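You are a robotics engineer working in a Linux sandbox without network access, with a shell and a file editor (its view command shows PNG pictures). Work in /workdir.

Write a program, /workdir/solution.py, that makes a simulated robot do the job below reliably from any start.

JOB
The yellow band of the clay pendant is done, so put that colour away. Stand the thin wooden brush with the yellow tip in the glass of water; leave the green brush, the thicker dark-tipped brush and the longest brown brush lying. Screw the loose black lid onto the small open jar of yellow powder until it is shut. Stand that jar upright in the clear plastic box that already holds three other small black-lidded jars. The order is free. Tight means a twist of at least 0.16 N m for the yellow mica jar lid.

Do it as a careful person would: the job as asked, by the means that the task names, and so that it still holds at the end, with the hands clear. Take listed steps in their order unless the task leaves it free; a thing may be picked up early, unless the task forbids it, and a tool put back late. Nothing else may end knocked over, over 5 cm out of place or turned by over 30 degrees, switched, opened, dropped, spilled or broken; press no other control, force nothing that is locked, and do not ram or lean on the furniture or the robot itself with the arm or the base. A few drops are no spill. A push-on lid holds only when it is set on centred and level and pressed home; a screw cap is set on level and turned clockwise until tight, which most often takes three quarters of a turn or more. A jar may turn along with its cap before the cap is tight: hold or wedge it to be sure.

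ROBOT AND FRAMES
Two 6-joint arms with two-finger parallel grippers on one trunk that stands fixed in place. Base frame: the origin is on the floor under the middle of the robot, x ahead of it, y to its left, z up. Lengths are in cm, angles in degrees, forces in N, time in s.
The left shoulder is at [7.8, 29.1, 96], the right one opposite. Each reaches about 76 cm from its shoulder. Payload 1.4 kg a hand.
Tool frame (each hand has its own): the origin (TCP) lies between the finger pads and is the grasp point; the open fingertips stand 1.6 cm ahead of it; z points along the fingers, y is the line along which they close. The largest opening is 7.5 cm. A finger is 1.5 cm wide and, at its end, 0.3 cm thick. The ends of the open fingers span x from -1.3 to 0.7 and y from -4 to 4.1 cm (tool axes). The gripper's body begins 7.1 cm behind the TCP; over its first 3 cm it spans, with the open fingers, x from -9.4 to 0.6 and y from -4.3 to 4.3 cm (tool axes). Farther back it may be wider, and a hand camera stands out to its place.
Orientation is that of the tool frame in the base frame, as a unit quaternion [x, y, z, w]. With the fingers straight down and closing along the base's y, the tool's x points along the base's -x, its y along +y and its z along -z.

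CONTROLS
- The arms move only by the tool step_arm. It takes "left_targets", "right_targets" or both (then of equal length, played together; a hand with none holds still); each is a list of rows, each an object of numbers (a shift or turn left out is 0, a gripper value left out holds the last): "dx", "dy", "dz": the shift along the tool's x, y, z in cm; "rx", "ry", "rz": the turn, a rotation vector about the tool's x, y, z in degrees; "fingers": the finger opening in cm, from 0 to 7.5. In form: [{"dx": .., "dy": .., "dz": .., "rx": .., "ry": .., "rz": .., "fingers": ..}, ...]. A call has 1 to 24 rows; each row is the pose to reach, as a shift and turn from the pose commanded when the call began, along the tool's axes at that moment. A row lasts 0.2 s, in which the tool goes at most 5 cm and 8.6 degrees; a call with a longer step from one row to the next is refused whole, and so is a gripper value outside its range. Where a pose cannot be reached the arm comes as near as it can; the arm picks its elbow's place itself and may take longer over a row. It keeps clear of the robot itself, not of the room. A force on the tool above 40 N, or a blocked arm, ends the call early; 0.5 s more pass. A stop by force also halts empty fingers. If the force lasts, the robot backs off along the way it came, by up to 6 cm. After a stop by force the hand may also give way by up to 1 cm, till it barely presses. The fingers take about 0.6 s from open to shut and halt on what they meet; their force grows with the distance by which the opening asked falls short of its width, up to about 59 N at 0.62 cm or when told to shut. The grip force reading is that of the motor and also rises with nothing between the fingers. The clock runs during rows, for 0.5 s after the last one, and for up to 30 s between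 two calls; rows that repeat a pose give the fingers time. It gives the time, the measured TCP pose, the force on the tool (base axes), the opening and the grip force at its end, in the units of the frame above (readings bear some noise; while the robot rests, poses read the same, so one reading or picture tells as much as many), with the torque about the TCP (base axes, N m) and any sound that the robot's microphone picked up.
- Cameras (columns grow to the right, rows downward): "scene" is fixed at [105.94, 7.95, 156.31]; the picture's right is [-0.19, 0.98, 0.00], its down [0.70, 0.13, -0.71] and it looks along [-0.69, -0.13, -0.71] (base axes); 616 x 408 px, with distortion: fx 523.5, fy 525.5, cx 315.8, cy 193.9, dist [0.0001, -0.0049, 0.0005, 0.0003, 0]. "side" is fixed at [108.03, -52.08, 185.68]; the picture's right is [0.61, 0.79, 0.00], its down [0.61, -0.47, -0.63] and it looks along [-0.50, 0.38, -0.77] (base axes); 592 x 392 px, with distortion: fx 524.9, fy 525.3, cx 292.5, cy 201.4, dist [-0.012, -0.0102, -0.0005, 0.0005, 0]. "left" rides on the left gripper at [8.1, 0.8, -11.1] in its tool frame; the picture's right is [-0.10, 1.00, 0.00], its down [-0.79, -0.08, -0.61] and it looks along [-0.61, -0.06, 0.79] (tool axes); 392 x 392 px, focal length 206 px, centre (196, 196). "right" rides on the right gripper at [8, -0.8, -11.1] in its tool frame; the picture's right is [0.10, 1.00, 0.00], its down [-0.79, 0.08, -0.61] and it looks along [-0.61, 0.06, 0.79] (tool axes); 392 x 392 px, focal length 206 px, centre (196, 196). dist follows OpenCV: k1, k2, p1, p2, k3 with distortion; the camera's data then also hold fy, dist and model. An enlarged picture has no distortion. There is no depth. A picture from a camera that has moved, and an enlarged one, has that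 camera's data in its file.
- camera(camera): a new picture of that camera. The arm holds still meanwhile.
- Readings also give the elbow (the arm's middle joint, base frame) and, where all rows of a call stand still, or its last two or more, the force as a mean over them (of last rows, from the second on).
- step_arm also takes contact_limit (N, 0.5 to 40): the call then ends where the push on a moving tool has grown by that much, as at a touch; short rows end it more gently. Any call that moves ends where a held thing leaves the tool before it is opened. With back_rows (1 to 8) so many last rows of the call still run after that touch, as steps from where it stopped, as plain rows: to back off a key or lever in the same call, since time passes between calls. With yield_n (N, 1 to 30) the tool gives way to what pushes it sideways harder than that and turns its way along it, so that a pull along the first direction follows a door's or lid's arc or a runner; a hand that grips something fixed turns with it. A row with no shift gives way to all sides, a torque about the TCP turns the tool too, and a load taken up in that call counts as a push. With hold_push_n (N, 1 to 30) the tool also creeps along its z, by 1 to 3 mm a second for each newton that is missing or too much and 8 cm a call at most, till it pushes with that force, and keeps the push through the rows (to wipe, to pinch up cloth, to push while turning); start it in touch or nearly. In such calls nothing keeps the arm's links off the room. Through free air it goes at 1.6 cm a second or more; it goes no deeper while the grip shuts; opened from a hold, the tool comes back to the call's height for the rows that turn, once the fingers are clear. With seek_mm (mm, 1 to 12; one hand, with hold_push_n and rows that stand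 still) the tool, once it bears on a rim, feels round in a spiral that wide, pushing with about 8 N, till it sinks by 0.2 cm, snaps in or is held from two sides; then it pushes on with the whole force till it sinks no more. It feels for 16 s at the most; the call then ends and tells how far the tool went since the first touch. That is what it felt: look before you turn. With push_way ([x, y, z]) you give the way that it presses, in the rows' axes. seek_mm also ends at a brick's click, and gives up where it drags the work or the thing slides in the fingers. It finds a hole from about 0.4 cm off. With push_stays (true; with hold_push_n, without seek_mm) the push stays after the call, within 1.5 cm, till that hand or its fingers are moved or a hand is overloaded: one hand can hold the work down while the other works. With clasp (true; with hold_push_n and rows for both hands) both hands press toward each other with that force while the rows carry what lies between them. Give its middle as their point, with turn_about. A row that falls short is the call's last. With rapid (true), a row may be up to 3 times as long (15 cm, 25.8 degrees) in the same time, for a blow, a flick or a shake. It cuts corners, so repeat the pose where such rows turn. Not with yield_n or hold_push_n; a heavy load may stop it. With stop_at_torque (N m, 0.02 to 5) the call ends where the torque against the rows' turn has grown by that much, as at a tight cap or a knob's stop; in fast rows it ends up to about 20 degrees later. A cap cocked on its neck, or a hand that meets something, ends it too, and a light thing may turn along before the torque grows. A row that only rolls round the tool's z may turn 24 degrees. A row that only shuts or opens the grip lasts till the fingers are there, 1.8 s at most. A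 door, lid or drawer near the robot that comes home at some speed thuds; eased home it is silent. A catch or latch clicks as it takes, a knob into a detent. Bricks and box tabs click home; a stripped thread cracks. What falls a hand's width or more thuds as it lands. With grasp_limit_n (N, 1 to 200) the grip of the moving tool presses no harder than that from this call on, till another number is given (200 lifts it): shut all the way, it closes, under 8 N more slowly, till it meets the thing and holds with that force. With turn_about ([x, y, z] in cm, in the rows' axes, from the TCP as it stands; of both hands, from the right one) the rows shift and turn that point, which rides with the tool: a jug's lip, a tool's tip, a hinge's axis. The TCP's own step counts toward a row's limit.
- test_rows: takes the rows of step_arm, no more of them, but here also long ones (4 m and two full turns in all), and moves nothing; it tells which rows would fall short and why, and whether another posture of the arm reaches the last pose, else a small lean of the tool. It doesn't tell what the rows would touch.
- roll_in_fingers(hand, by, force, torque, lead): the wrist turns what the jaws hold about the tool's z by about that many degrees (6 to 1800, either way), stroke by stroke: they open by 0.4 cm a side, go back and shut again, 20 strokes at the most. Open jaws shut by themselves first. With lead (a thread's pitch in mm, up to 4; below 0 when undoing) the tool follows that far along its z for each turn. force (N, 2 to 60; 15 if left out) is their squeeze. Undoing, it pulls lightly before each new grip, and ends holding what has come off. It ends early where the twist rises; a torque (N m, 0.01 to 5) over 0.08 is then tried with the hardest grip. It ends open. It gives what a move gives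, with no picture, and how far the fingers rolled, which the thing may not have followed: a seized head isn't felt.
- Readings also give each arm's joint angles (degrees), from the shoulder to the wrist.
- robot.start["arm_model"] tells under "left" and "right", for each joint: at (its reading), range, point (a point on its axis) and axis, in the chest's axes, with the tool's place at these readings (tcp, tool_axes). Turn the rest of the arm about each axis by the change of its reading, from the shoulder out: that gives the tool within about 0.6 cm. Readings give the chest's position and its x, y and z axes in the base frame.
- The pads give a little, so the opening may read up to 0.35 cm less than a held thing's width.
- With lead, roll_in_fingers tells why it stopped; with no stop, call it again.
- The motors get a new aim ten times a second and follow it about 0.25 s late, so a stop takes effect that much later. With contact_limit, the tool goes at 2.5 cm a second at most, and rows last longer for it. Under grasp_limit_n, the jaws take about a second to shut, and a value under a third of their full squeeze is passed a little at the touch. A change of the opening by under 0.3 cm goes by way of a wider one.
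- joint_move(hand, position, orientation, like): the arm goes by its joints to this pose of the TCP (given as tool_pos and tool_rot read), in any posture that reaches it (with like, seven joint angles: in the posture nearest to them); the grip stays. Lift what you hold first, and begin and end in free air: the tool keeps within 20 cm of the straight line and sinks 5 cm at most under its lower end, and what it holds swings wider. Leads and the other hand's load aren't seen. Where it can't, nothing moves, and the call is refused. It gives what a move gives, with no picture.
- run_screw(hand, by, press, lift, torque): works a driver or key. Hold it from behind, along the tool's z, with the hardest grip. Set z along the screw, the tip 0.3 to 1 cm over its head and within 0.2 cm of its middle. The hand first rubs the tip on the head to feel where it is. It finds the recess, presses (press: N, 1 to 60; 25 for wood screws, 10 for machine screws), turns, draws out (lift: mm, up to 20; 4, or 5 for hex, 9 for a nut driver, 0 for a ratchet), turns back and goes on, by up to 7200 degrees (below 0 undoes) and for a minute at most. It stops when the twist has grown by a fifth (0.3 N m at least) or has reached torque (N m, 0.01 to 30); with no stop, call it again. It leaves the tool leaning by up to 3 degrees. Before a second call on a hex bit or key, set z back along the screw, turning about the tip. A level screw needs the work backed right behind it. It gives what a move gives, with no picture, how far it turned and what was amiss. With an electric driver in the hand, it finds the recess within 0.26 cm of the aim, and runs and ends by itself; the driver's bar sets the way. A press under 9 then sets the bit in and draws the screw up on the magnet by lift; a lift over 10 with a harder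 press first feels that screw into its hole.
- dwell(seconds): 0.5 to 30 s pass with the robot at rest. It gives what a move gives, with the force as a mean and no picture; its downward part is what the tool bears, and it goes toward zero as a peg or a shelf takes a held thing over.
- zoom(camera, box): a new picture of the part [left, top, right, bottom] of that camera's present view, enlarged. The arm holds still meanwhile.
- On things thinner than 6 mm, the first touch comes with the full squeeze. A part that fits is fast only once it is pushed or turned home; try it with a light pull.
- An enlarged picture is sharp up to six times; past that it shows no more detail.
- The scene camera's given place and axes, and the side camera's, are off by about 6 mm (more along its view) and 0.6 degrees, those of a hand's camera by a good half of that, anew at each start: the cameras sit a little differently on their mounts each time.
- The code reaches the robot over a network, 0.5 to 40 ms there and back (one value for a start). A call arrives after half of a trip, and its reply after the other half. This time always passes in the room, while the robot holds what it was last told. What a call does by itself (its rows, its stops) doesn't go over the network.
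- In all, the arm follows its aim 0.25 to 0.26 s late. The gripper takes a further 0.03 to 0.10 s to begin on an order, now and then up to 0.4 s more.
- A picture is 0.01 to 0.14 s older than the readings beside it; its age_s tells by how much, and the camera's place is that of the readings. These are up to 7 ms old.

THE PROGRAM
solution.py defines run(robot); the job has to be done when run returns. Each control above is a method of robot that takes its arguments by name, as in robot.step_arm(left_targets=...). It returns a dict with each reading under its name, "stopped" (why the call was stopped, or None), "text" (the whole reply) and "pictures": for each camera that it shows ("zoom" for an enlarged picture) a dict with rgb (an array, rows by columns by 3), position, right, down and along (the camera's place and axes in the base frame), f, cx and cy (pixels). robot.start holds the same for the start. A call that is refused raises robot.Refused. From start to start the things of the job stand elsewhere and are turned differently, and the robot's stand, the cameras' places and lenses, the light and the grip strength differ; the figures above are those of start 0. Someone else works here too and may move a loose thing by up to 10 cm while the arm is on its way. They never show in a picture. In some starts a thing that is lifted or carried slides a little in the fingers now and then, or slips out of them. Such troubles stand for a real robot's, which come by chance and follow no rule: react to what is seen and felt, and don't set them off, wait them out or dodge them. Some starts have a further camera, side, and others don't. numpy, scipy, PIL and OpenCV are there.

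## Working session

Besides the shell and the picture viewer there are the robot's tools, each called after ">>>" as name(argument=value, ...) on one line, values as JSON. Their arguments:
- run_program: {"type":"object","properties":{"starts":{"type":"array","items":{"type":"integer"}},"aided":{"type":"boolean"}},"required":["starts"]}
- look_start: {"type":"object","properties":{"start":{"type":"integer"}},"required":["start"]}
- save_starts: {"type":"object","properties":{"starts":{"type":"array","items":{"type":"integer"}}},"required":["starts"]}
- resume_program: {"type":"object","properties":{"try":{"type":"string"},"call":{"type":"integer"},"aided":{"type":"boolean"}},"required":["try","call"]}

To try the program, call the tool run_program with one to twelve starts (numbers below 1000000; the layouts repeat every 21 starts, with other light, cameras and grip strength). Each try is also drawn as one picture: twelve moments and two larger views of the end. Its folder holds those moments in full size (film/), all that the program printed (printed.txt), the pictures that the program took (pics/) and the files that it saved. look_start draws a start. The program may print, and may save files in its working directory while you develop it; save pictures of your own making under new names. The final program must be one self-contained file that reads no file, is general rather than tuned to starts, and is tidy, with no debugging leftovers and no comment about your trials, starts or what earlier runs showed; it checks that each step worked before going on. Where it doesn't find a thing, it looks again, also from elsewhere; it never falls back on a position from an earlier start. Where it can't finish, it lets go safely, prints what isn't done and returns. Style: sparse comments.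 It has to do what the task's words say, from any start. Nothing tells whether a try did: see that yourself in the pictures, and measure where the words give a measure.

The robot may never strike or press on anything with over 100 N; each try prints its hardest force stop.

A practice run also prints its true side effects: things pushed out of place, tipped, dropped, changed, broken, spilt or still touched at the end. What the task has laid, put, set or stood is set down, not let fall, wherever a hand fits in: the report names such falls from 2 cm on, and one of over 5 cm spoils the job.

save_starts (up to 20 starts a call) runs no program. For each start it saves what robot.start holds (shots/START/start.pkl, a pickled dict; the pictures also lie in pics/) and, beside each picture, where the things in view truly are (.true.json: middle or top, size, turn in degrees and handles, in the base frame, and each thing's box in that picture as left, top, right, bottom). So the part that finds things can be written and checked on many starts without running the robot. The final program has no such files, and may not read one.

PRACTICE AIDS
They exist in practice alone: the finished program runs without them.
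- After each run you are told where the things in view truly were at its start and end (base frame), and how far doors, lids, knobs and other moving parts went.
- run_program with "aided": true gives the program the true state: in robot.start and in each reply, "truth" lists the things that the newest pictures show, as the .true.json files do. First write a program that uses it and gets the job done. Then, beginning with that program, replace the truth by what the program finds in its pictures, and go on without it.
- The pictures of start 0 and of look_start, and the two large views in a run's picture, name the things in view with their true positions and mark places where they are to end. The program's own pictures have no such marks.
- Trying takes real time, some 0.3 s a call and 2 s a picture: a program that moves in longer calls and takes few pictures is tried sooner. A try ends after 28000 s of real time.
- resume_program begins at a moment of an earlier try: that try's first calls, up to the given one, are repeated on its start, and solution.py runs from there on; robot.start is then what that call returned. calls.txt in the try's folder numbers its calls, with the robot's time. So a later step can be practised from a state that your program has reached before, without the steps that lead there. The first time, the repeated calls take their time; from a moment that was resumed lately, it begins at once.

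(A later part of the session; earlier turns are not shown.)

>>> run_program(starts=[2468,33311,57290,88888,161803,244949,314159,447213,577215,662607,835711,990099], aided=false)

```text
start 2468: the program ran to its end; ended at 353 s after 223 calls; force stops 0; side effects: none; picture: runs/038_start2468/film.png
truly, at the start (base frame, cm): round paint brush middle [36.2, 11.5, 80.4], turned 92.0 degrees; water cup top [39.5, -1.9, 80.7], turned -90.0 degrees; yellow mica jar middle [46.1, 10.5, 81.8], turned 161.0 degrees; clear pigment box top [63.9, -20.6, 80.1], turned -116.0 degrees; short paint brush middle [39.2, 9.5, 80.4], turned -79.0 degrees; brush water glass middle [39.5, -1.8, 83.9], turned -90.0 degrees; thin paint brush middle [42.4, 11.7, 80.4], turned -69.0 degrees; paper scrap middle [43.7, 21.5, 80.3], its own corners [[37.3, 24.0, 80.7], [43.1, 14.7, 81.3], [50.2, 18.9, 80.8], [44.3, 28.4, 80.4]], 100% lying open; order form middle [37.1, -28.2, 80.0], its own corners [[30.6, -14.0, 80.1], [29.6, -41.9, 80.0], [43.6, -42.4, 80.0], [44.6, -14.5, 80.0]], 100% lying open; yellow mica jar lid middle [43.0, 4.0, 80.8], turned -90.0 degrees; oval clay pendant middle [45.0, 22.3, 80.3], turned -60.0 degrees; long paint brush middle [44.9, -5.8, 80.5], turned -7.0 degrees; silicone mat middle [48.5, 12.3, 80.1], turned -90.0 degrees; packing slip middle [47.4, -24.8, 80.0], its own corners [[42.7, -13.7, 80.0], [38.9, -33.3, 80.0], [52.1, -35.9, 80.0], [55.9, -16.3, 80.0]], 100% lying open; clay scrap middle [49.0, -29.4, 84.6], turned 168.0 degrees; needle tool middle [51.8, 13.8, 80.5], turned -32.0 degrees
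truly, at the end (base frame, cm): round paint brush middle [42.2, -4.1, 88.6], turned 141.0 degrees; water cup top [39.5, -1.9, 80.6], turned -90.0 degrees; yellow mica jar middle [67.6, -18.4, 81.8], turned -29.0 degrees; clear pigment box top [63.9, -20.6, 80.1], turned -116.0 degrees; order form middle [37.1, -28.2, 80.0], its own corners [[30.6, -14.0, 80.1], [29.6, -41.9, 80.0], [43.6, -42.4, 80.0], [44.6, -14.5, 80.0]], 100% lying open; clay scrap middle [49.0, -29.4, 84.6], turned 168.0 degrees; clear plastic bag middle [48.8, -29.3, 84.5]; clay scrap middle [48.8, -29.6, 83.9], turned -124.0 degrees; paper scrap middle [43.7, 21.5, 80.3], its own corners [[37.3, 24.0, 80.7], [43.1, 14.7, 81.3], [50.2, 18.9, 80.8], [44.3, 28.4, 80.4]], 100% lying open; clay scrap middle [49.2, -29.3, 83.2], turned -170.0 degrees; oval clay pendant middle [45.0, 22.3, 80.3], turned -60.0 degrees; clay scrap middle [48.7, -29.6, 82.4], turned -138.0 degrees; purple mica jar lid middle [50.3, 29.9, 83.0], turned 92.0 degrees; clay scrap middle [49.0, -29.5, 81.5], turned -164.0 degrees; packing slip middle [47.4, -24.8, 80.0], its own corners [[42.7, -13.7, 80.0], [38.9, -33.3, 80.0], [52.1, -35.9, 80.0], [55.9, -16.3, 80.0]], 100% lying open; clay scrap middle [48.9, -29.5, 80.7], turned -150.0 degrees

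start 33311: the program ran to its end; ended at 355 s after 225 calls; force stops 0; side effects: none; picture: runs/038_start33311/film.png
truly, at the start (base frame, cm): round paint brush middle [36.2, 11.5, 80.4], turned 92.0 degrees; water cup top [39.5, -1.9, 80.7], turned -90.0 degrees; yellow mica jar middle [46.1, 10.5, 81.8], turned 161.0 degrees; clear pigment box top [63.9, -20.6, 80.1], turned -116.0 degrees; short paint brush middle [39.2, 9.5, 80.4], turned -79.0 degrees; thin paint brush middle [42.4, 11.7, 80.4], turned -69.0 degrees; paper scrap middle [43.7, 21.5, 80.3], its own corners [[37.3, 24.0, 80.7], [43.1, 14.7, 81.3], [50.2, 18.9, 80.8], [44.3, 28.4, 80.4]], 100% lying open; yellow mica jar lid middle [43.0, 4.0, 80.8], turned -90.0 degrees; brush water glass middle [39.5, -1.8, 83.9], turned -90.0 degrees; oval clay pendant middle [45.0, 22.3, 80.3], turned -60.0 degrees; silicone mat middle [48.5, 12.3, 80.1], turned -90.0 degrees; order form middle [37.1, -28.2, 80.0], its own corners [[30.6, -14.0, 80.1], [29.6, -41.9, 80.0], [43.6, -42.4, 80.0], [44.6, -14.5, 80.0]], 100% lying open; needle tool middle [51.8, 13.8, 80.5], turned -32.0 degrees; bead pot lid middle [52.2, 6.6, 81.2], turned 67.0 degrees; long paint brush middle [44.9, -5.8, 80.5], turned -7.0 degrees; clay scrap middle [49.0, -29.4, 84.6], turned 168.0 degrees
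truly, at the end (base frame, cm): round paint brush middle [41.8, -4.5, 88.7], turned 128.0 degrees; water cup top [39.5, -1.9, 80.6], turned -90.0 degrees; yellow mica jar middle [67.4, -18.9, 81.8], turned -169.0 degrees; clear pigment box top [63.9, -20.6, 80.1], turned -116.0 degrees; order form middle [37.1, -28.2, 80.0], its own corners [[30.6, -14.0, 80.1], [29.6, -41.9, 80.0], [43.6, -42.4, 80.0], [44.6, -14.5, 80.0]], 100% lying open; clay scrap middle [49.0, -29.4, 84.6], turned 168.0 degrees; clear plastic bag middle [48.8, -29.3, 84.5]; clay scrap middle [48.8, -29.6, 83.9], turned -124.0 degrees; paper scrap middle [43.7, 21.5, 80.3], its own corners [[37.3, 24.0, 80.7], [43.1, 14.7, 81.3], [50.2, 18.9, 80.8], [44.3, 28.4, 80.4]], 100% lying open; clay scrap middle [49.2, -29.3, 83.2], turned -170.0 degrees; clay scrap middle [48.7, -29.6, 82.4], turned -138.0 degrees; oval clay pendant middle [45.0, 22.3, 80.3], turned -60.0 degrees; purple mica jar lid middle [50.3, 29.9, 83.0], turned 92.0 degrees; clay scrap middle [49.0, -29.5, 81.5], turned -164.0 degrees; packing slip middle [47.4, -24.8, 80.0], its own corners [[42.7, -13.7, 80.0], [38.9, -33.3, 80.0], [52.1, -35.9, 80.0], [55.9, -16.3, 80.0]], 100% lying open; clay scrap middle [48.9, -29.5, 80.7], turned -150.0 degrees

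start 57290: the program ran to its end; ended at 342 s after 219 calls; force stops 0; side effects: none; picture: runs/038_start57290/film.png
truly, at the start (base frame, cm): round paint brush middle [36.2, 11.5, 80.4], turned 92.0 degrees; water cup top [39.5, -1.9, 80.7], turned -90.0 degrees; yellow mica jar middle [46.1, 10.5, 81.8], turned 161.0 degrees; clear pigment box top [63.9, -20.6, 80.1], turned -116.0 degrees; short paint brush middle [39.2, 9.5, 80.4], turned -79.0 degrees; brush water glass middle [39.5, -1.8, 83.9], turned -90.0 degrees; thin paint brush middle [42.4, 11.7, 80.4], turned -69.0 degrees; paper scrap middle [43.7, 21.5, 80.3], its own corners [[37.3, 24.0, 80.7], [43.1, 14.7, 81.3], [50.2, 18.9, 80.8], [44.3, 28.4, 80.4]], 100% lying open; yellow mica jar lid middle [43.0, 4.0, 80.8], turned -90.0 degrees; oval clay pendant middle [45.0, 22.3, 80.3], turned -60.0 degrees; silicone mat middle [48.5, 12.3, 80.1], turned -90.0 degrees; long paint brush middle [44.9, -5.8, 80.5], turned -7.0 degrees; needle tool middle [51.8, 13.8, 80.5], turned -32.0 degrees; glitter pot lid middle [47.9, -2.1, 80.9], turned -70.0 degrees; order form middle [37.1, -28.2, 80.0], its own corners [[30.6, -14.0, 80.1], [29.6, -41.9, 80.0], [43.6, -42.4, 80.0], [44.6, -14.5, 80.0]], 100% lying open; glitter pot middle [47.9, -2.1, 80.6], turned -70.0 degrees
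truly, at the end (base frame, cm): round paint brush middle [42.3, -4.0, 88.6], turned 142.0 degrees; water cup top [39.5, -1.9, 80.6], turned -90.0 degrees; yellow mica jar middle [66.3, -18.9, 81.8], turned 28.0 degrees; clear pigment box top [63.9, -20.6, 80.1], turned -116.0 degrees; order form middle [37.1, -28.2, 80.0], its own corners [[30.6, -14.0, 80.1], [29.6, -41.9, 80.0], [43.6, -42.4, 80.0], [44.6, -14.5, 80.0]], 100% lying open; clay scrap middle [49.0, -29.4, 84.6], turned 168.0 degrees; clear plastic bag middle [48.8, -29.3, 84.5]; clay scrap middle [48.8, -29.6, 83.9], turned -124.0 degrees; paper scrap middle [43.7, 21.5, 80.3], its own corners [[37.3, 24.0, 80.7], [43.1, 14.7, 81.3], [50.2, 18.9, 80.8], [44.3, 28.4, 80.4]], 100% lying open; oval clay pendant middle [45.0, 22.3, 80.3], turned -60.0 degrees; clay scrap middle [49.2, -29.3, 83.2], turned -170.0 degrees; clay scrap middle [48.7, -29.6, 82.4], turned -138.0 degrees; purple mica jar lid middle [50.3, 29.9, 83.0], turned 92.0 degrees; clay scrap middle [49.0, -29.5, 81.5], turned -164.0 degrees; packing slip middle [47.4, -24.8, 80.0], its own corners [[42.7, -13.7, 80.0], [38.9, -33.3, 80.0], [52.1, -35.9, 80.0], [55.9, -16.3, 80.0]], 100% lying open; clay scrap middle [48.9, -29.5, 80.7], turned -150.0 degrees

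start 88888: the program ran to its end; ended at 357 s after 229 calls; force stops 0; side effects: none; picture: runs/038_start88888/film.png
truly, at the start (base frame, cm): round paint brush middle [36.2, 11.5, 80.4], turned 92.0 degrees; water cup top [39.5, -1.9, 80.7], turned -90.0 degrees; yellow mica jar middle [46.1, 10.6, 81.8], turned 161.0 degrees; clear pigment box top [63.9, -20.6, 80.1], turned -116.0 degrees; short paint brush middle [39.2, 9.5, 80.4], turned -79.0 degrees; brush water glass middle [39.5, -1.8, 83.9], turned -90.0 degrees; thin paint brush middle [42.4, 11.7, 80.4], turned -69.0 degrees; yellow mica jar lid middle [43.0, 4.0, 80.8], turned -90.0 degrees; paper scrap middle [43.7, 21.5, 80.3], its own corners [[37.3, 24.0, 80.7], [43.1, 14.7, 81.3], [50.2, 18.9, 80.8], [44.3, 28.4, 80.4]], 100% lying open; oval clay pendant middle [45.0, 22.3, 80.3], turned -60.0 degrees; silicone mat middle [48.5, 12.4, 80.1], turned -90.0 degrees; long paint brush middle [44.9, -5.8, 80.5], turned -7.0 degrees; needle tool middle [51.8, 13.8, 80.5], turned -32.0 degrees; bead pot lid middle [52.2, 6.6, 81.2], turned 67.0 degrees; order form middle [37.1, -28.2, 80.0], its own corners [[30.6, -14.0, 80.1], [29.6, -41.9, 80.0], [43.6, -42.4, 80.0], [44.6, -14.5, 80.0]], 100% lying open; glitter pot lid middle [47.9, -2.1, 80.9], turned -70.0 degrees
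truly, at the end (base frame, cm): round paint brush middle [41.1, -5.0, 88.6], turned 117.0 degrees; water cup top [39.5, -1.9, 80.6], turned -90.0 degrees; yellow mica jar middle [67.2, -18.2, 81.8], turned -141.0 degrees; clear pigment box top [63.9, -20.6, 80.1], turned -116.0 degrees; order form middle [37.1, -28.2, 80.0], its own corners [[30.6, -14.0, 80.1], [29.6, -41.9, 80.0], [43.6, -42.4, 80.0], [44.6, -14.5, 80.0]], 100% lying open; clay scrap middle [49.0, -29.4, 84.6], turned 168.0 degrees; clear plastic bag middle [48.8, -29.3, 84.5]; clay scrap middle [48.8, -29.6, 83.9], turned -124.0 degrees; paper scrap middle [43.7, 21.5, 80.3], its own corners [[37.3, 24.0, 80.7], [43.1, 14.7, 81.3], [50.2, 18.9, 80.8], [44.3, 28.4, 80.4]], 100% lying open; clay scrap middle [49.2, -29.3, 83.2], turned -170.0 degrees; oval clay pendant middle [45.0, 22.3, 80.3], turned -60.0 degrees; clay scrap middle [48.7, -29.6, 82.4], turned -138.0 degrees; purple mica jar lid middle [50.3, 29.9, 83.0], turned 92.0 degrees; clay scrap middle [49.0, -29.5, 81.5], turned -164.0 degrees; packing slip middle [47.4, -24.8, 80.0], its own corners [[42.7, -13.7, 80.0], [38.9, -33.3, 80.0], [52.1, -35.9, 80.0], [55.9, -16.3, 80.0]], 100% lying open; clay scrap middle [48.9, -29.5, 80.7], turned -150.0 degrees

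start 161803: the program ran to its end; ended at 358 s after 231 calls; force stops 0; side effects: none; picture: runs/038_start161803/film.png
truly, at the start (base frame, cm): round paint brush middle [36.2, 11.5, 80.4], turned 92.0 degrees; water cup top [39.5, -1.9, 80.7], turned -90.0 degrees; yellow mica jar middle [46.1, 10.5, 81.8], turned 161.0 degrees; clear pigment box top [63.9, -20.6, 80.1], turned -116.0 degrees; short paint brush middle [39.2, 9.5, 80.4], turned -79.0 degrees; brush water glass middle [39.5, -1.8, 83.9], turned -90.0 degrees; thin paint brush middle [42.4, 11.7, 80.4], turned -69.0 degrees; paper scrap middle [43.7, 21.5, 80.3], its own corners [[37.3, 24.0, 80.7], [43.1, 14.7, 81.3], [50.2, 18.9, 80.8], [44.3, 28.4, 80.4]], 100% lying open; oval clay pendant middle [45.0, 22.3, 80.3], turned -60.0 degrees; order form middle [37.1, -28.2, 80.0], its own corners [[30.6, -14.0, 80.1], [29.6, -41.9, 80.0], [43.6, -42.4, 80.0], [44.6, -14.5, 80.0]], 100% lying open; yellow mica jar lid middle [43.0, 4.0, 80.8], turned -90.0 degrees; long paint brush middle [44.9, -5.8, 80.5], turned -7.0 degrees; silicone mat middle [48.5, 12.3, 80.1], turned -90.0 degrees; needle tool middle [51.8, 13.8, 80.5], turned -32.0 degrees; packing slip middle [47.4, -24.8, 80.0], its own corners [[42.7, -13.7, 80.0], [38.9, -33.3, 80.0], [52.1, -35.9, 80.0], [55.9, -16.3, 80.0]], 100% lying open; glitter pot lid middle [47.9, -2.1, 80.9], turned -70.0 degrees
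truly, at the end (base frame, cm): round paint brush middle [42.2, -4.2, 88.6], turned 137.0 degrees; water cup top [39.5, -1.9, 80.6], turned -90.0 degrees; yellow mica jar middle [67.4, -17.9, 81.8], turned -139.0 degrees; clear pigment box top [63.9, -20.6, 80.1], turned -116.0 degrees; order form middle [37.1, -28.2, 80.0], its own corners [[30.6, -14.0, 80.1], [29.6, -41.9, 80.0], [43.6, -42.4, 80.0], [44.6, -14.5, 80.0]], 100% lying open; clay scrap middle [49.0, -29.4, 84.6], turned 168.0 degrees; clear plastic bag middle [48.8, -29.3, 84.5]; clay scrap middle [48.8, -29.6, 83.9], turned -124.0 degrees; paper scrap middle [43.7, 21.5, 80.3], its own corners [[37.3, 24.0, 80.7], [43.1, 14.7, 81.3], [50.2, 18.9, 80.8], [44.3, 28.4, 80.4]], 100% lying open; clay scrap middle [49.2, -29.3, 83.2], turned -170.0 degrees; oval clay pendant middle [45.0, 22.3, 80.3], turned -60.0 degrees; clay scrap middle [48.7, -29.6, 82.4], turned -138.0 degrees; purple mica jar lid middle [50.3, 29.9, 83.0], turned 92.0 degrees; clay scrap middle [49.0, -29.5, 81.5], turned -164.0 degrees; packing slip middle [47.4, -24.8, 80.0], its own corners [[42.7, -13.7, 80.0], [38.9, -33.3, 80.0], [52.1, -35.9, 80.0], [55.9, -16.3, 80.0]], 100% lying open; clay scrap middle [48.9, -29.5, 80.7], turned -150.0 degrees

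start 244949: the program ran to its end; ended at 378 s after 248 calls; force stops 0; side effects: none; picture: runs/038_start244949/film.png
truly, at the start (base frame, cm): round paint brush middle [36.2, 11.5, 80.4], turned 92.0 degrees; water cup top [39.5, -1.9, 80.7], turned -90.0 degrees; yellow mica jar middle [46.1, 10.5, 81.8], turned 161.0 degrees; clear pigment box top [63.9, -20.6, 80.1], turned -116.0 degrees; brush water glass middle [39.5, -1.8, 83.9], turned -90.0 degrees; order form middle [37.1, -28.2, 80.0], its own corners [[30.6, -14.0, 80.1], [29.6, -41.9, 80.0], [43.6, -42.4, 80.0], [44.6, -14.5, 80.0]], 100% lying open; long paint brush middle [44.9, -5.8, 80.5], turned -7.0 degrees; short paint brush middle [39.2, 9.5, 80.4], turned -79.0 degrees; glitter pot lid middle [47.9, -2.1, 80.9], turned -70.0 degrees; packing slip middle [47.4, -24.8, 80.0], its own corners [[42.7, -13.7, 80.0], [38.9, -33.3, 80.0], [52.1, -35.9, 80.0], [55.9, -16.3, 80.0]], 100% lying open; glitter pot middle [47.9, -2.1, 80.6], turned -70.0 degrees; clay scrap middle [49.0, -29.4, 84.6], turned 168.0 degrees; yellow mica jar lid middle [43.0, 4.0, 80.8], turned -90.0 degrees; clear plastic bag middle [48.8, -29.3, 84.5]; clay scrap middle [48.8, -29.6, 83.9], turned -124.0 degrees; thin paint brush middle [42.4, 11.7, 80.4], turned -69.0 degrees
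truly, at the end (base frame, cm): round paint brush middle [42.3, -4.0, 88.6], turned 142.0 degrees; water cup top [39.5, -1.9, 80.6], turned -90.0 degrees; yellow mica jar middle [67.3, -19.1, 81.8], turned -169.0 degrees; clear pigment box top [63.9, -20.6, 80.1], turned -116.0 degrees; order form middle [37.1, -28.2, 80.0], its own corners [[30.6, -14.0, 80.1], [29.6, -41.9, 80.0], [43.6, -42.4, 80.0], [44.6, -14.5, 80.0]], 100% lying open; clay scrap middle [49.0, -29.4, 84.6], turned 168.0 degrees; clear plastic bag middle [48.8, -29.3, 84.5]; clay scrap middle [48.8, -29.6, 83.9], turned -124.0 degrees; paper scrap middle [43.7, 21.5, 80.3], its own corners [[37.3, 24.0, 80.7], [43.1, 14.7, 81.3], [50.2, 18.9, 80.8], [44.3, 28.4, 80.4]], 100% lying open; clay scrap middle [49.2, -29.3, 83.2], turned -170.0 degrees; oval clay pendant middle [45.0, 22.3, 80.3], turned -60.0 degrees; clay scrap middle [48.7, -29.6, 82.4], turned -138.0 degrees; purple mica jar lid middle [50.3, 29.9, 83.0], turned 92.0 degrees; clay scrap middle [49.0, -29.5, 81.5], turned -164.0 degrees; packing slip middle [47.4, -24.8, 80.0], its own corners [[42.7, -13.7, 80.0], [38.9, -33.3, 80.0], [52.1, -35.9, 80.0], [55.9, -16.3, 80.0]], 100% lying open; clay scrap middle [48.9, -29.5, 80.7], turned -150.0 degrees

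start 314159: the program ran to its end; ended at 383 s after 241 calls; force stops 0; side effects: none; picture: runs/038_start314159/film.png
truly, at the start (base frame, cm): round paint brush middle [36.2, 11.5, 80.4], turned 92.0 degrees; water cup top [39.5, -1.9, 80.7], turned -90.0 degrees; yellow mica jar middle [46.1, 10.6, 81.8], turned 161.0 degrees; clear pigment box top [63.9, -20.6, 80.1], turned -116.0 degrees; brush water glass middle [39.5, -1.8, 83.9], turned -90.0 degrees; long paint brush middle [44.9, -5.8, 80.5], turned -7.0 degrees; yellow mica jar lid middle [43.0, 4.0, 80.8], turned -90.0 degrees; short paint brush middle [39.2, 9.5, 80.4], turned -79.0 degrees; glitter pot lid middle [47.9, -2.1, 80.9], turned -70.0 degrees; order form middle [37.1, -28.2, 80.0], its own corners [[30.6, -14.0, 80.1], [29.6, -41.9, 80.0], [43.6, -42.4, 80.0], [44.6, -14.5, 80.0]], 100% lying open; glitter pot middle [47.9, -2.1, 80.6], turned -70.0 degrees; thin paint brush middle [42.4, 11.7, 80.4], turned -69.0 degrees; purple mica jar lid middle [50.3, 29.9, 83.0], turned 92.0 degrees; packing slip middle [47.4, -24.8, 80.0], its own corners [[42.7, -13.7, 80.0], [38.9, -33.3, 80.0], [52.1, -35.9, 80.0], [55.9, -16.3, 80.0]], 100% lying open; green mica jar lid middle [55.0, -2.9, 83.0], turned 35.0 degrees; purple mica jar middle [50.3, 29.9, 81.8], turned 92.0 degrees
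truly, at the end (base frame, cm): round paint brush middle [42.7, -3.2, 88.7], turned 153.0 degrees; water cup top [39.5, -1.9, 80.6], turned -90.0 degrees; yellow mica jar middle [67.5, -18.8, 81.8], turned 16.0 degrees; clear pigment box top [63.9, -20.6, 80.1], turned -116.0 degrees; order form middle [37.1, -28.2, 80.0], its own corners [[30.6, -14.0, 80.1], [29.6, -41.9, 80.0], [43.6, -42.4, 80.0], [44.6, -14.5, 80.0]], 100% lying open; clay scrap middle [49.0, -29.4, 84.6], turned 168.0 degrees; clear plastic bag middle [48.8, -29.3, 84.5]; clay scrap middle [48.8, -29.6, 83.9], turned -124.0 degrees; paper scrap middle [43.7, 21.5, 80.3], its own corners [[37.3, 24.0, 80.7], [43.1, 14.7, 81.3], [50.2, 18.9, 80.8], [44.3, 28.4, 80.4]], 100% lying open; clay scrap middle [49.2, -29.3, 83.2], turned -170.0 degrees; clay scrap middle [48.7, -29.6, 82.4], turned -138.0 degrees; oval clay pendant middle [45.0, 22.3, 80.3], turned -60.0 degrees; purple mica jar lid middle [50.3, 29.9, 83.0], turned 92.0 degrees; clay scrap middle [49.0, -29.5, 81.5], turned -164.0 degrees; packing slip middle [47.4, -24.8, 80.0], its own corners [[42.7, -13.7, 80.0], [38.9, -33.3, 80.0], [52.1, -35.9, 80.0], [55.9, -16.3, 80.0]], 100% lying open; clay scrap middle [48.9, -29.5, 80.7], turned -150.0 degrees

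start 447213: the program ran to its end; ended at 386 s after 258 calls; force stops 0; side effects: none; picture: runs/038_start447213/film.png
truly, at the start (base frame, cm): round paint brush middle [36.2, 11.5, 80.4], turned 92.0 degrees; water cup top [39.5, -1.9, 80.7], turned -90.0 degrees; yellow mica jar middle [46.1, 10.5, 81.8], turned 161.0 degrees; clear pigment box top [63.9, -20.6, 80.1], turned -116.0 degrees; brush water glass middle [39.5, -1.8, 83.9], turned -90.0 degrees; long paint brush middle [44.9, -5.8, 80.5], turned -7.0 degrees; order form middle [37.1, -28.2, 80.0], its own corners [[30.6, -14.0, 80.1], [29.6, -41.9, 80.0], [43.6, -42.4, 80.0], [44.6, -14.5, 80.0]], 100% lying open; glitter pot lid middle [47.9, -2.1, 80.9], turned -70.0 degrees; yellow mica jar lid middle [43.0, 4.0, 80.8], turned -90.0 degrees; glitter pot middle [47.9, -2.1, 80.6], turned -70.0 degrees; packing slip middle [47.4, -24.8, 80.0], its own corners [[42.7, -13.7, 80.0], [38.9, -33.3, 80.0], [52.1, -35.9, 80.0], [55.9, -16.3, 80.0]], 100% lying open; clay scrap middle [49.0, -29.4, 84.6], turned 168.0 degrees; clear plastic bag middle [48.8, -29.3, 84.5]; clay scrap middle [48.8, -29.6, 83.9], turned -124.0 degrees; clay scrap middle [49.2, -29.3, 83.2], turned -170.0 degrees; clay scrap middle [48.7, -29.6, 82.4], turned -138.0 degrees
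truly, at the end (base frame, cm): round paint brush middle [42.2, -4.1, 88.6], turned 141.0 degrees; water cup top [39.5, -1.9, 80.6], turned -90.0 degrees; yellow mica jar middle [66.8, -18.2, 81.8], turned -157.0 degrees; clear pigment box top [63.9, -20.6, 80.1], turned -116.0 degrees; order form middle [37.1, -28.2, 80.0], its own corners [[30.6, -14.0, 80.1], [29.6, -41.9, 80.0], [43.6, -42.4, 80.0], [44.6, -14.5, 80.0]], 100% lying open; clay scrap middle [49.0, -29.4, 84.6], turned 168.0 degrees; clear plastic bag middle [48.8, -29.3, 84.5]; clay scrap middle [48.8, -29.6, 83.9], turned -124.0 degrees; paper scrap middle [43.7, 21.5, 80.3], its own corners [[37.3, 24.0, 80.7], [43.1, 14.7, 81.3], [50.2, 18.9, 80.8], [44.3, 28.4, 80.4]], 100% lying open; clay scrap middle [49.2, -29.3, 83.2], turned -170.0 degrees; clay scrap middle [48.7, -29.6, 82.4], turned -138.0 degrees; oval clay pendant middle [45.0, 22.3, 80.3], turned -60.0 degrees; purple mica jar lid middle [50.3, 29.9, 83.0], turned 92.0 degrees; clay scrap middle [49.0, -29.5, 81.5], turned -164.0 degrees; packing slip middle [47.4, -24.8, 80.0], its own corners [[42.7, -13.7, 80.0], [38.9, -33.3, 80.0], [52.1, -35.9, 80.0], [55.9, -16.3, 80.0]], 100% lying open; clay scrap middle [48.9, -29.5, 80.7], turned -150.0 degrees

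start 577215: the program ran to its end; ended at 346 s after 219 calls; force stops 0; side effects: none; picture: runs/038_start577215/film.png
truly, at the start (base frame, cm): round paint brush middle [36.2, 11.5, 80.4], turned 92.0 degrees; water cup top [39.5, -1.9, 80.7], turned -90.0 degrees; yellow mica jar middle [46.1, 10.5, 81.8], turned 161.0 degrees; clear pigment box top [63.9, -20.6, 80.1], turned -116.0 degrees; short paint brush middle [39.2, 9.5, 80.4], turned -79.0 degrees; brush water glass middle [39.5, -1.8, 83.9], turned -90.0 degrees; thin paint brush middle [42.4, 11.7, 80.4], turned -69.0 degrees; yellow mica jar lid middle [43.0, 4.0, 80.8], turned -90.0 degrees; order form middle [37.1, -28.2, 80.0], its own corners [[30.6, -14.0, 80.1], [29.6, -41.9, 80.0], [43.6, -42.4, 80.0], [44.6, -14.5, 80.0]], 100% lying open; paper scrap middle [43.7, 21.5, 80.3], its own corners [[37.3, 24.0, 80.7], [43.1, 14.7, 81.3], [50.2, 18.9, 80.8], [44.3, 28.4, 80.4]], 100% lying open; long paint brush middle [44.9, -5.8, 80.5], turned -7.0 degrees; oval clay pendant middle [45.0, 22.3, 80.3], turned -60.0 degrees; silicone mat middle [48.5, 12.3, 80.1], turned -90.0 degrees; needle tool middle [51.8, 13.8, 80.5], turned -32.0 degrees; glitter pot lid middle [47.9, -2.1, 80.9], turned -70.0 degrees; packing slip middle [47.4, -24.8, 80.0], its own corners [[42.7, -13.7, 80.0], [38.9, -33.3, 80.0], [52.1, -35.9, 80.0], [55.9, -16.3, 80.0]], 100% lying open
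truly, at the end (base frame, cm): round paint brush middle [41.7, -4.6, 88.7], turned 131.0 degrees; water cup top [39.5, -1.9, 80.6], turned -90.0 degrees; yellow mica jar middle [66.6, -18.3, 81.8], turned 25.0 degrees; clear pigment box top [63.9, -20.6, 80.1], turned -116.0 degrees; order form middle [37.1, -28.2, 80.0], its own corners [[30.6, -14.0, 80.1], [29.6, -41.9, 80.0], [43.6, -42.4, 80.0], [44.6, -14.5, 80.0]], 100% lying open; clay scrap middle [49.0, -29.4, 84.6], turned 168.0 degrees; clear plastic bag middle [48.8, -29.3, 84.5]; clay scrap middle [48.8, -29.6, 83.9], turned -124.0 degrees; paper scrap middle [43.7, 21.5, 80.3], its own corners [[37.3, 24.0, 80.7], [43.1, 14.7, 81.3], [50.2, 18.9, 80.8], [44.3, 28.4, 80.4]], 100% lying open; oval clay pendant middle [45.0, 22.3, 80.3], turned -60.0 degrees; clay scrap middle [49.2, -29.3, 83.2], turned -170.0 degrees; purple mica jar lid middle [50.3, 29.9, 83.0], turned 92.0 degrees; clay scrap middle [48.7, -29.6, 82.4], turned -138.0 degrees; clay scrap middle [49.0, -29.5, 81.5], turned -164.0 degrees; packing slip middle [47.4, -24.8, 80.0], its own corners [[42.7, -13.7, 80.0], [38.9, -33.3, 80.0], [52.1, -35.9, 80.0], [55.9, -16.3, 80.0]], 100% lying open; purple mica jar middle [50.3, 29.9, 81.8], turned 92.0 degrees

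start 662607: the program ran to its end; ended at 333 s after 209 calls; force stops 0; side effects: none; picture: runs/038_start662607/film.png
truly, at the start (base frame, cm): round paint brush middle [36.2, 11.5, 80.4], turned 92.0 degrees; water cup top [39.5, -1.9, 80.7], turned -90.0 degrees; yellow mica jar middle [46.1, 10.5, 81.8], turned 161.0 degrees; clear pigment box top [63.9, -20.6, 80.1], turned -116.0 degrees; short paint brush middle [39.2, 9.5, 80.4], turned -79.0 degrees; brush water glass middle [39.5, -1.8, 83.9], turned -90.0 degrees; thin paint brush middle [42.4, 11.7, 80.4], turned -69.0 degrees; order form middle [37.1, -28.2, 80.0], its own corners [[30.6, -14.0, 80.1], [29.6, -41.9, 80.0], [43.6, -42.4, 80.0], [44.6, -14.5, 80.0]], 100% lying open; paper scrap middle [43.7, 21.5, 80.3], its own corners [[37.3, 24.0, 80.7], [43.1, 14.7, 81.3], [50.2, 18.9, 80.8], [44.3, 28.4, 80.4]], 100% lying open; yellow mica jar lid middle [43.0, 4.0, 80.8], turned -90.0 degrees; oval clay pendant middle [45.0, 22.3, 80.3], turned -60.0 degrees; long paint brush middle [44.9, -5.8, 80.5], turned -7.0 degrees; silicone mat middle [48.5, 12.3, 80.1], turned -90.0 degrees; packing slip middle [47.4, -24.8, 80.0], its own corners [[42.7, -13.7, 80.0], [38.9, -33.3, 80.0], [52.1, -35.9, 80.0], [55.9, -16.3, 80.0]], 100% lying open; clay scrap middle [49.0, -29.4, 84.6], turned 168.0 degrees; clear plastic bag middle [48.8, -29.3, 84.5]
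truly, at the end (base frame, cm): round paint brush middle [42.5, -3.7, 88.7], turned 148.0 degrees; water cup top [39.5, -1.9, 80.6], turned -90.0 degrees; yellow mica jar middle [67.5, -18.3, 81.8], turned -12.0 degrees; clear pigment box top [63.9, -20.6, 80.1], turned -116.0 degrees; order form middle [37.1, -28.2, 80.0], its own corners [[30.6, -14.0, 80.1], [29.6, -41.9, 80.0], [43.6, -42.4, 80.0], [44.6, -14.5, 80.0]], 100% lying open; clay scrap middle [49.0, -29.4, 84.6], turned 168.0 degrees; clear plastic bag middle [48.8, -29.3, 84.5]; clay scrap middle [48.8, -29.6, 83.9], turned -124.0 degrees; paper scrap middle [43.7, 21.5, 80.3], its own corners [[37.3, 24.0, 80.7], [43.1, 14.7, 81.3], [50.2, 18.9, 80.8], [44.3, 28.4, 80.4]], 100% lying open; clay scrap middle [49.2, -29.3, 83.2], turned -170.0 degrees; oval clay pendant middle [45.0, 22.3, 80.3], turned -60.0 degrees; clay scrap middle [48.7, -29.6, 82.4], turned -138.0 degrees; purple mica jar lid middle [50.3, 29.9, 83.0], turned 92.0 degrees; clay scrap middle [49.0, -29.5, 81.5], turned -164.0 degrees; packing slip middle [47.4, -24.8, 80.0], its own corners [[42.7, -13.7, 80.0], [38.9, -33.3, 80.0], [52.1, -35.9, 80.0], [55.9, -16.3, 80.0]], 100% lying open; clay scrap middle [48.9, -29.5, 80.7], turned -150.0 degrees

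start 835711: the program ran to its end; ended at 348 s after 216 calls; force stops 0; side effects: none; picture: runs/038_start835711/film.png
truly, at the start (base frame, cm): round paint brush middle [36.2, 11.5, 80.4], turned 92.0 degrees; water cup top [39.5, -1.9, 80.7], turned -90.0 degrees; yellow mica jar middle [46.1, 10.5, 81.8], turned 161.0 degrees; clear pigment box top [63.9, -20.6, 80.1], turned -116.0 degrees; brush water glass middle [39.5, -1.8, 83.9], turned -90.0 degrees; short paint brush middle [39.2, 9.5, 80.4], turned -79.0 degrees; thin paint brush middle [42.4, 11.7, 80.4], turned -69.0 degrees; yellow mica jar lid middle [43.0, 4.0, 80.8], turned -90.0 degrees; long paint brush middle [44.9, -5.8, 80.5], turned -7.0 degrees; paper scrap middle [43.7, 21.5, 80.3], its own corners [[37.3, 24.0, 80.7], [43.1, 14.7, 81.3], [50.2, 18.9, 80.8], [44.3, 28.4, 80.4]], 100% lying open; oval clay pendant middle [45.0, 22.3, 80.3], turned -60.0 degrees; order form middle [37.1, -28.2, 80.0], its own corners [[30.6, -14.0, 80.1], [29.6, -41.9, 80.0], [43.6, -42.4, 80.0], [44.6, -14.5, 80.0]], 100% lying open; silicone mat middle [48.5, 12.3, 80.1], turned -90.0 degrees; glitter pot lid middle [47.9, -2.1, 80.9], turned -70.0 degrees; glitter pot middle [47.9, -2.1, 80.6], turned -70.0 degrees; needle tool middle [51.8, 13.8, 80.5], turned -32.0 degrees
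truly, at the end (base frame, cm): round paint brush middle [41.8, -4.5, 88.7], turned 130.0 degrees; water cup top [39.5, -1.9, 80.6], turned -90.0 degrees; yellow mica jar middle [67.0, -18.6, 81.8], turned -132.0 degrees; clear pigment box top [63.9, -20.6, 80.1], turned -116.0 degrees; order form middle [37.1, -28.2, 80.0], its own corners [[30.6, -14.0, 80.1], [29.6, -41.9, 80.0], [43.6, -42.4, 80.0], [44.6, -14.5, 80.0]], 100% lying open; clay scrap middle [49.0, -29.4, 84.6], turned 168.0 degrees; clear plastic bag middle [48.8, -29.3, 84.5]; clay scrap middle [48.8, -29.6, 83.9], turned -124.0 degrees; paper scrap middle [43.7, 21.5, 80.3], its own corners [[37.3, 24.0, 80.7], [43.1, 14.7, 81.3], [50.2, 18.9, 80.8], [44.3, 28.4, 80.4]], 100% lying open; clay scrap middle [49.2, -29.3, 83.2], turned -170.0 degrees; oval clay pendant middle [45.0, 22.3, 80.3], turned -60.0 degrees; clay scrap middle [48.7, -29.6, 82.4], turned -138.0 degrees; purple mica jar lid middle [50.3, 29.9, 83.0], turned 92.0 degrees; clay scrap middle [49.0, -29.5, 81.5], turned -164.0 degrees; packing slip middle [47.4, -24.8, 80.0], its own corners [[42.7, -13.7, 80.0], [38.9, -33.3, 80.0], [52.1, -35.9, 80.0], [55.9, -16.3, 80.0]], 100% lying open; clay scrap middle [48.9, -29.5, 80.7], turned -150.0 degrees

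start 990099: the program ran to its end; ended at 368 s after 246 calls; force stops 0; side effects: none; picture: runs/038_start990099/film.png
truly, at the start (base frame, cm): round paint brush middle [31.2, 11.5, 80.4], turned 92.0 degrees; water cup top [34.5, -1.9, 80.7], turned -90.0 degrees; yellow mica jar middle [41.1, 10.6, 81.8], turned 161.0 degrees; clear pigment box top [58.9, -20.6, 80.1], turned -116.0 degrees; brush water glass middle [34.5, -1.8, 83.9], turned -90.0 degrees; short paint brush middle [34.2, 9.5, 80.4], turned -79.0 degrees; thin paint brush middle [37.4, 11.7, 80.4], turned -69.0 degrees; paper scrap middle [38.7, 21.5, 80.3], its own corners [[32.3, 24.0, 80.7], [38.1, 14.7, 81.3], [45.2, 18.9, 80.8], [39.3, 28.4, 80.4]], 100% lying open; yellow mica jar lid middle [38.0, 4.0, 80.8], turned -90.0 degrees; oval clay pendant middle [40.0, 22.3, 80.3], turned -60.0 degrees; silicone mat middle [43.5, 12.4, 80.1], turned -90.0 degrees; long paint brush middle [39.9, -5.8, 80.5], turned -7.0 degrees; needle tool middle [46.8, 13.8, 80.5], turned -32.0 degrees; glitter pot lid middle [42.9, -2.1, 80.9], turned -70.0 degrees; bead pot lid middle [47.2, 6.6, 81.2], turned 67.0 degrees; glitter pot middle [42.9, -2.1, 80.6], turned -70.0 degrees
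truly, at the end (base frame, cm): round paint brush middle [35.9, -5.0, 88.6], turned 114.0 degrees; water cup top [34.5, -1.9, 80.6], turned -90.0 degrees; yellow mica jar middle [62.2, -19.2, 81.8], turned -167.0 degrees; clear pigment box top [58.9, -20.6, 80.1], turned -116.0 degrees; order form middle [32.1, -28.2, 80.0], its own corners [[25.6, -14.0, 80.1], [24.6, -41.9, 80.0], [38.6, -42.4, 80.0], [39.6, -14.5, 80.0]], 100% lying open; clay scrap middle [44.0, -29.4, 84.6], turned 168.0 degrees; clear plastic bag middle [43.8, -29.3, 84.5]; clay scrap middle [43.8, -29.6, 83.9], turned -124.0 degrees; clay scrap middle [44.2, -29.3, 83.2], turned -170.0 degrees; clay scrap middle [43.7, -29.6, 82.4], turned -138.0 degrees; purple mica jar lid middle [45.3, 29.9, 83.0], turned 92.0 degrees; paper scrap middle [38.7, 21.5, 80.3], its own corners [[32.3, 24.0, 80.7], [38.1, 14.7, 81.3], [45.2, 18.9, 80.8], [39.3, 28.4, 80.4]], 100% lying open; oval clay pendant middle [40.0, 22.3, 80.3], turned -60.0 degrees; clay scrap middle [44.0, -29.5, 81.5], turned -164.0 degrees; clay scrap middle [43.9, -29.5, 80.7], turned -150.0 degrees; purple mica jar middle [45.3, 29.9, 81.8], turned 92.0 degrees
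```

```bash
cd /workdir && cmp solution.py tmp/final_038.py && echo "solution.py is the validated final" && cat runs/038_*/printed.txt | wc -c; python3 -c "
import glob
done={int(d.split('start')[1]) for d in glob.glob('runs/*_start*') if d.split('start')[1].isdigit()}
for s in (42000,231003,630021,105001,420004,840012): print(s,s%21,s in done)"
```

```text
solution.py is the validated final
0
42000 0 False
231003 3 False
630021 0 False
105001 1 False
420004 4 False
840012 12 False
```

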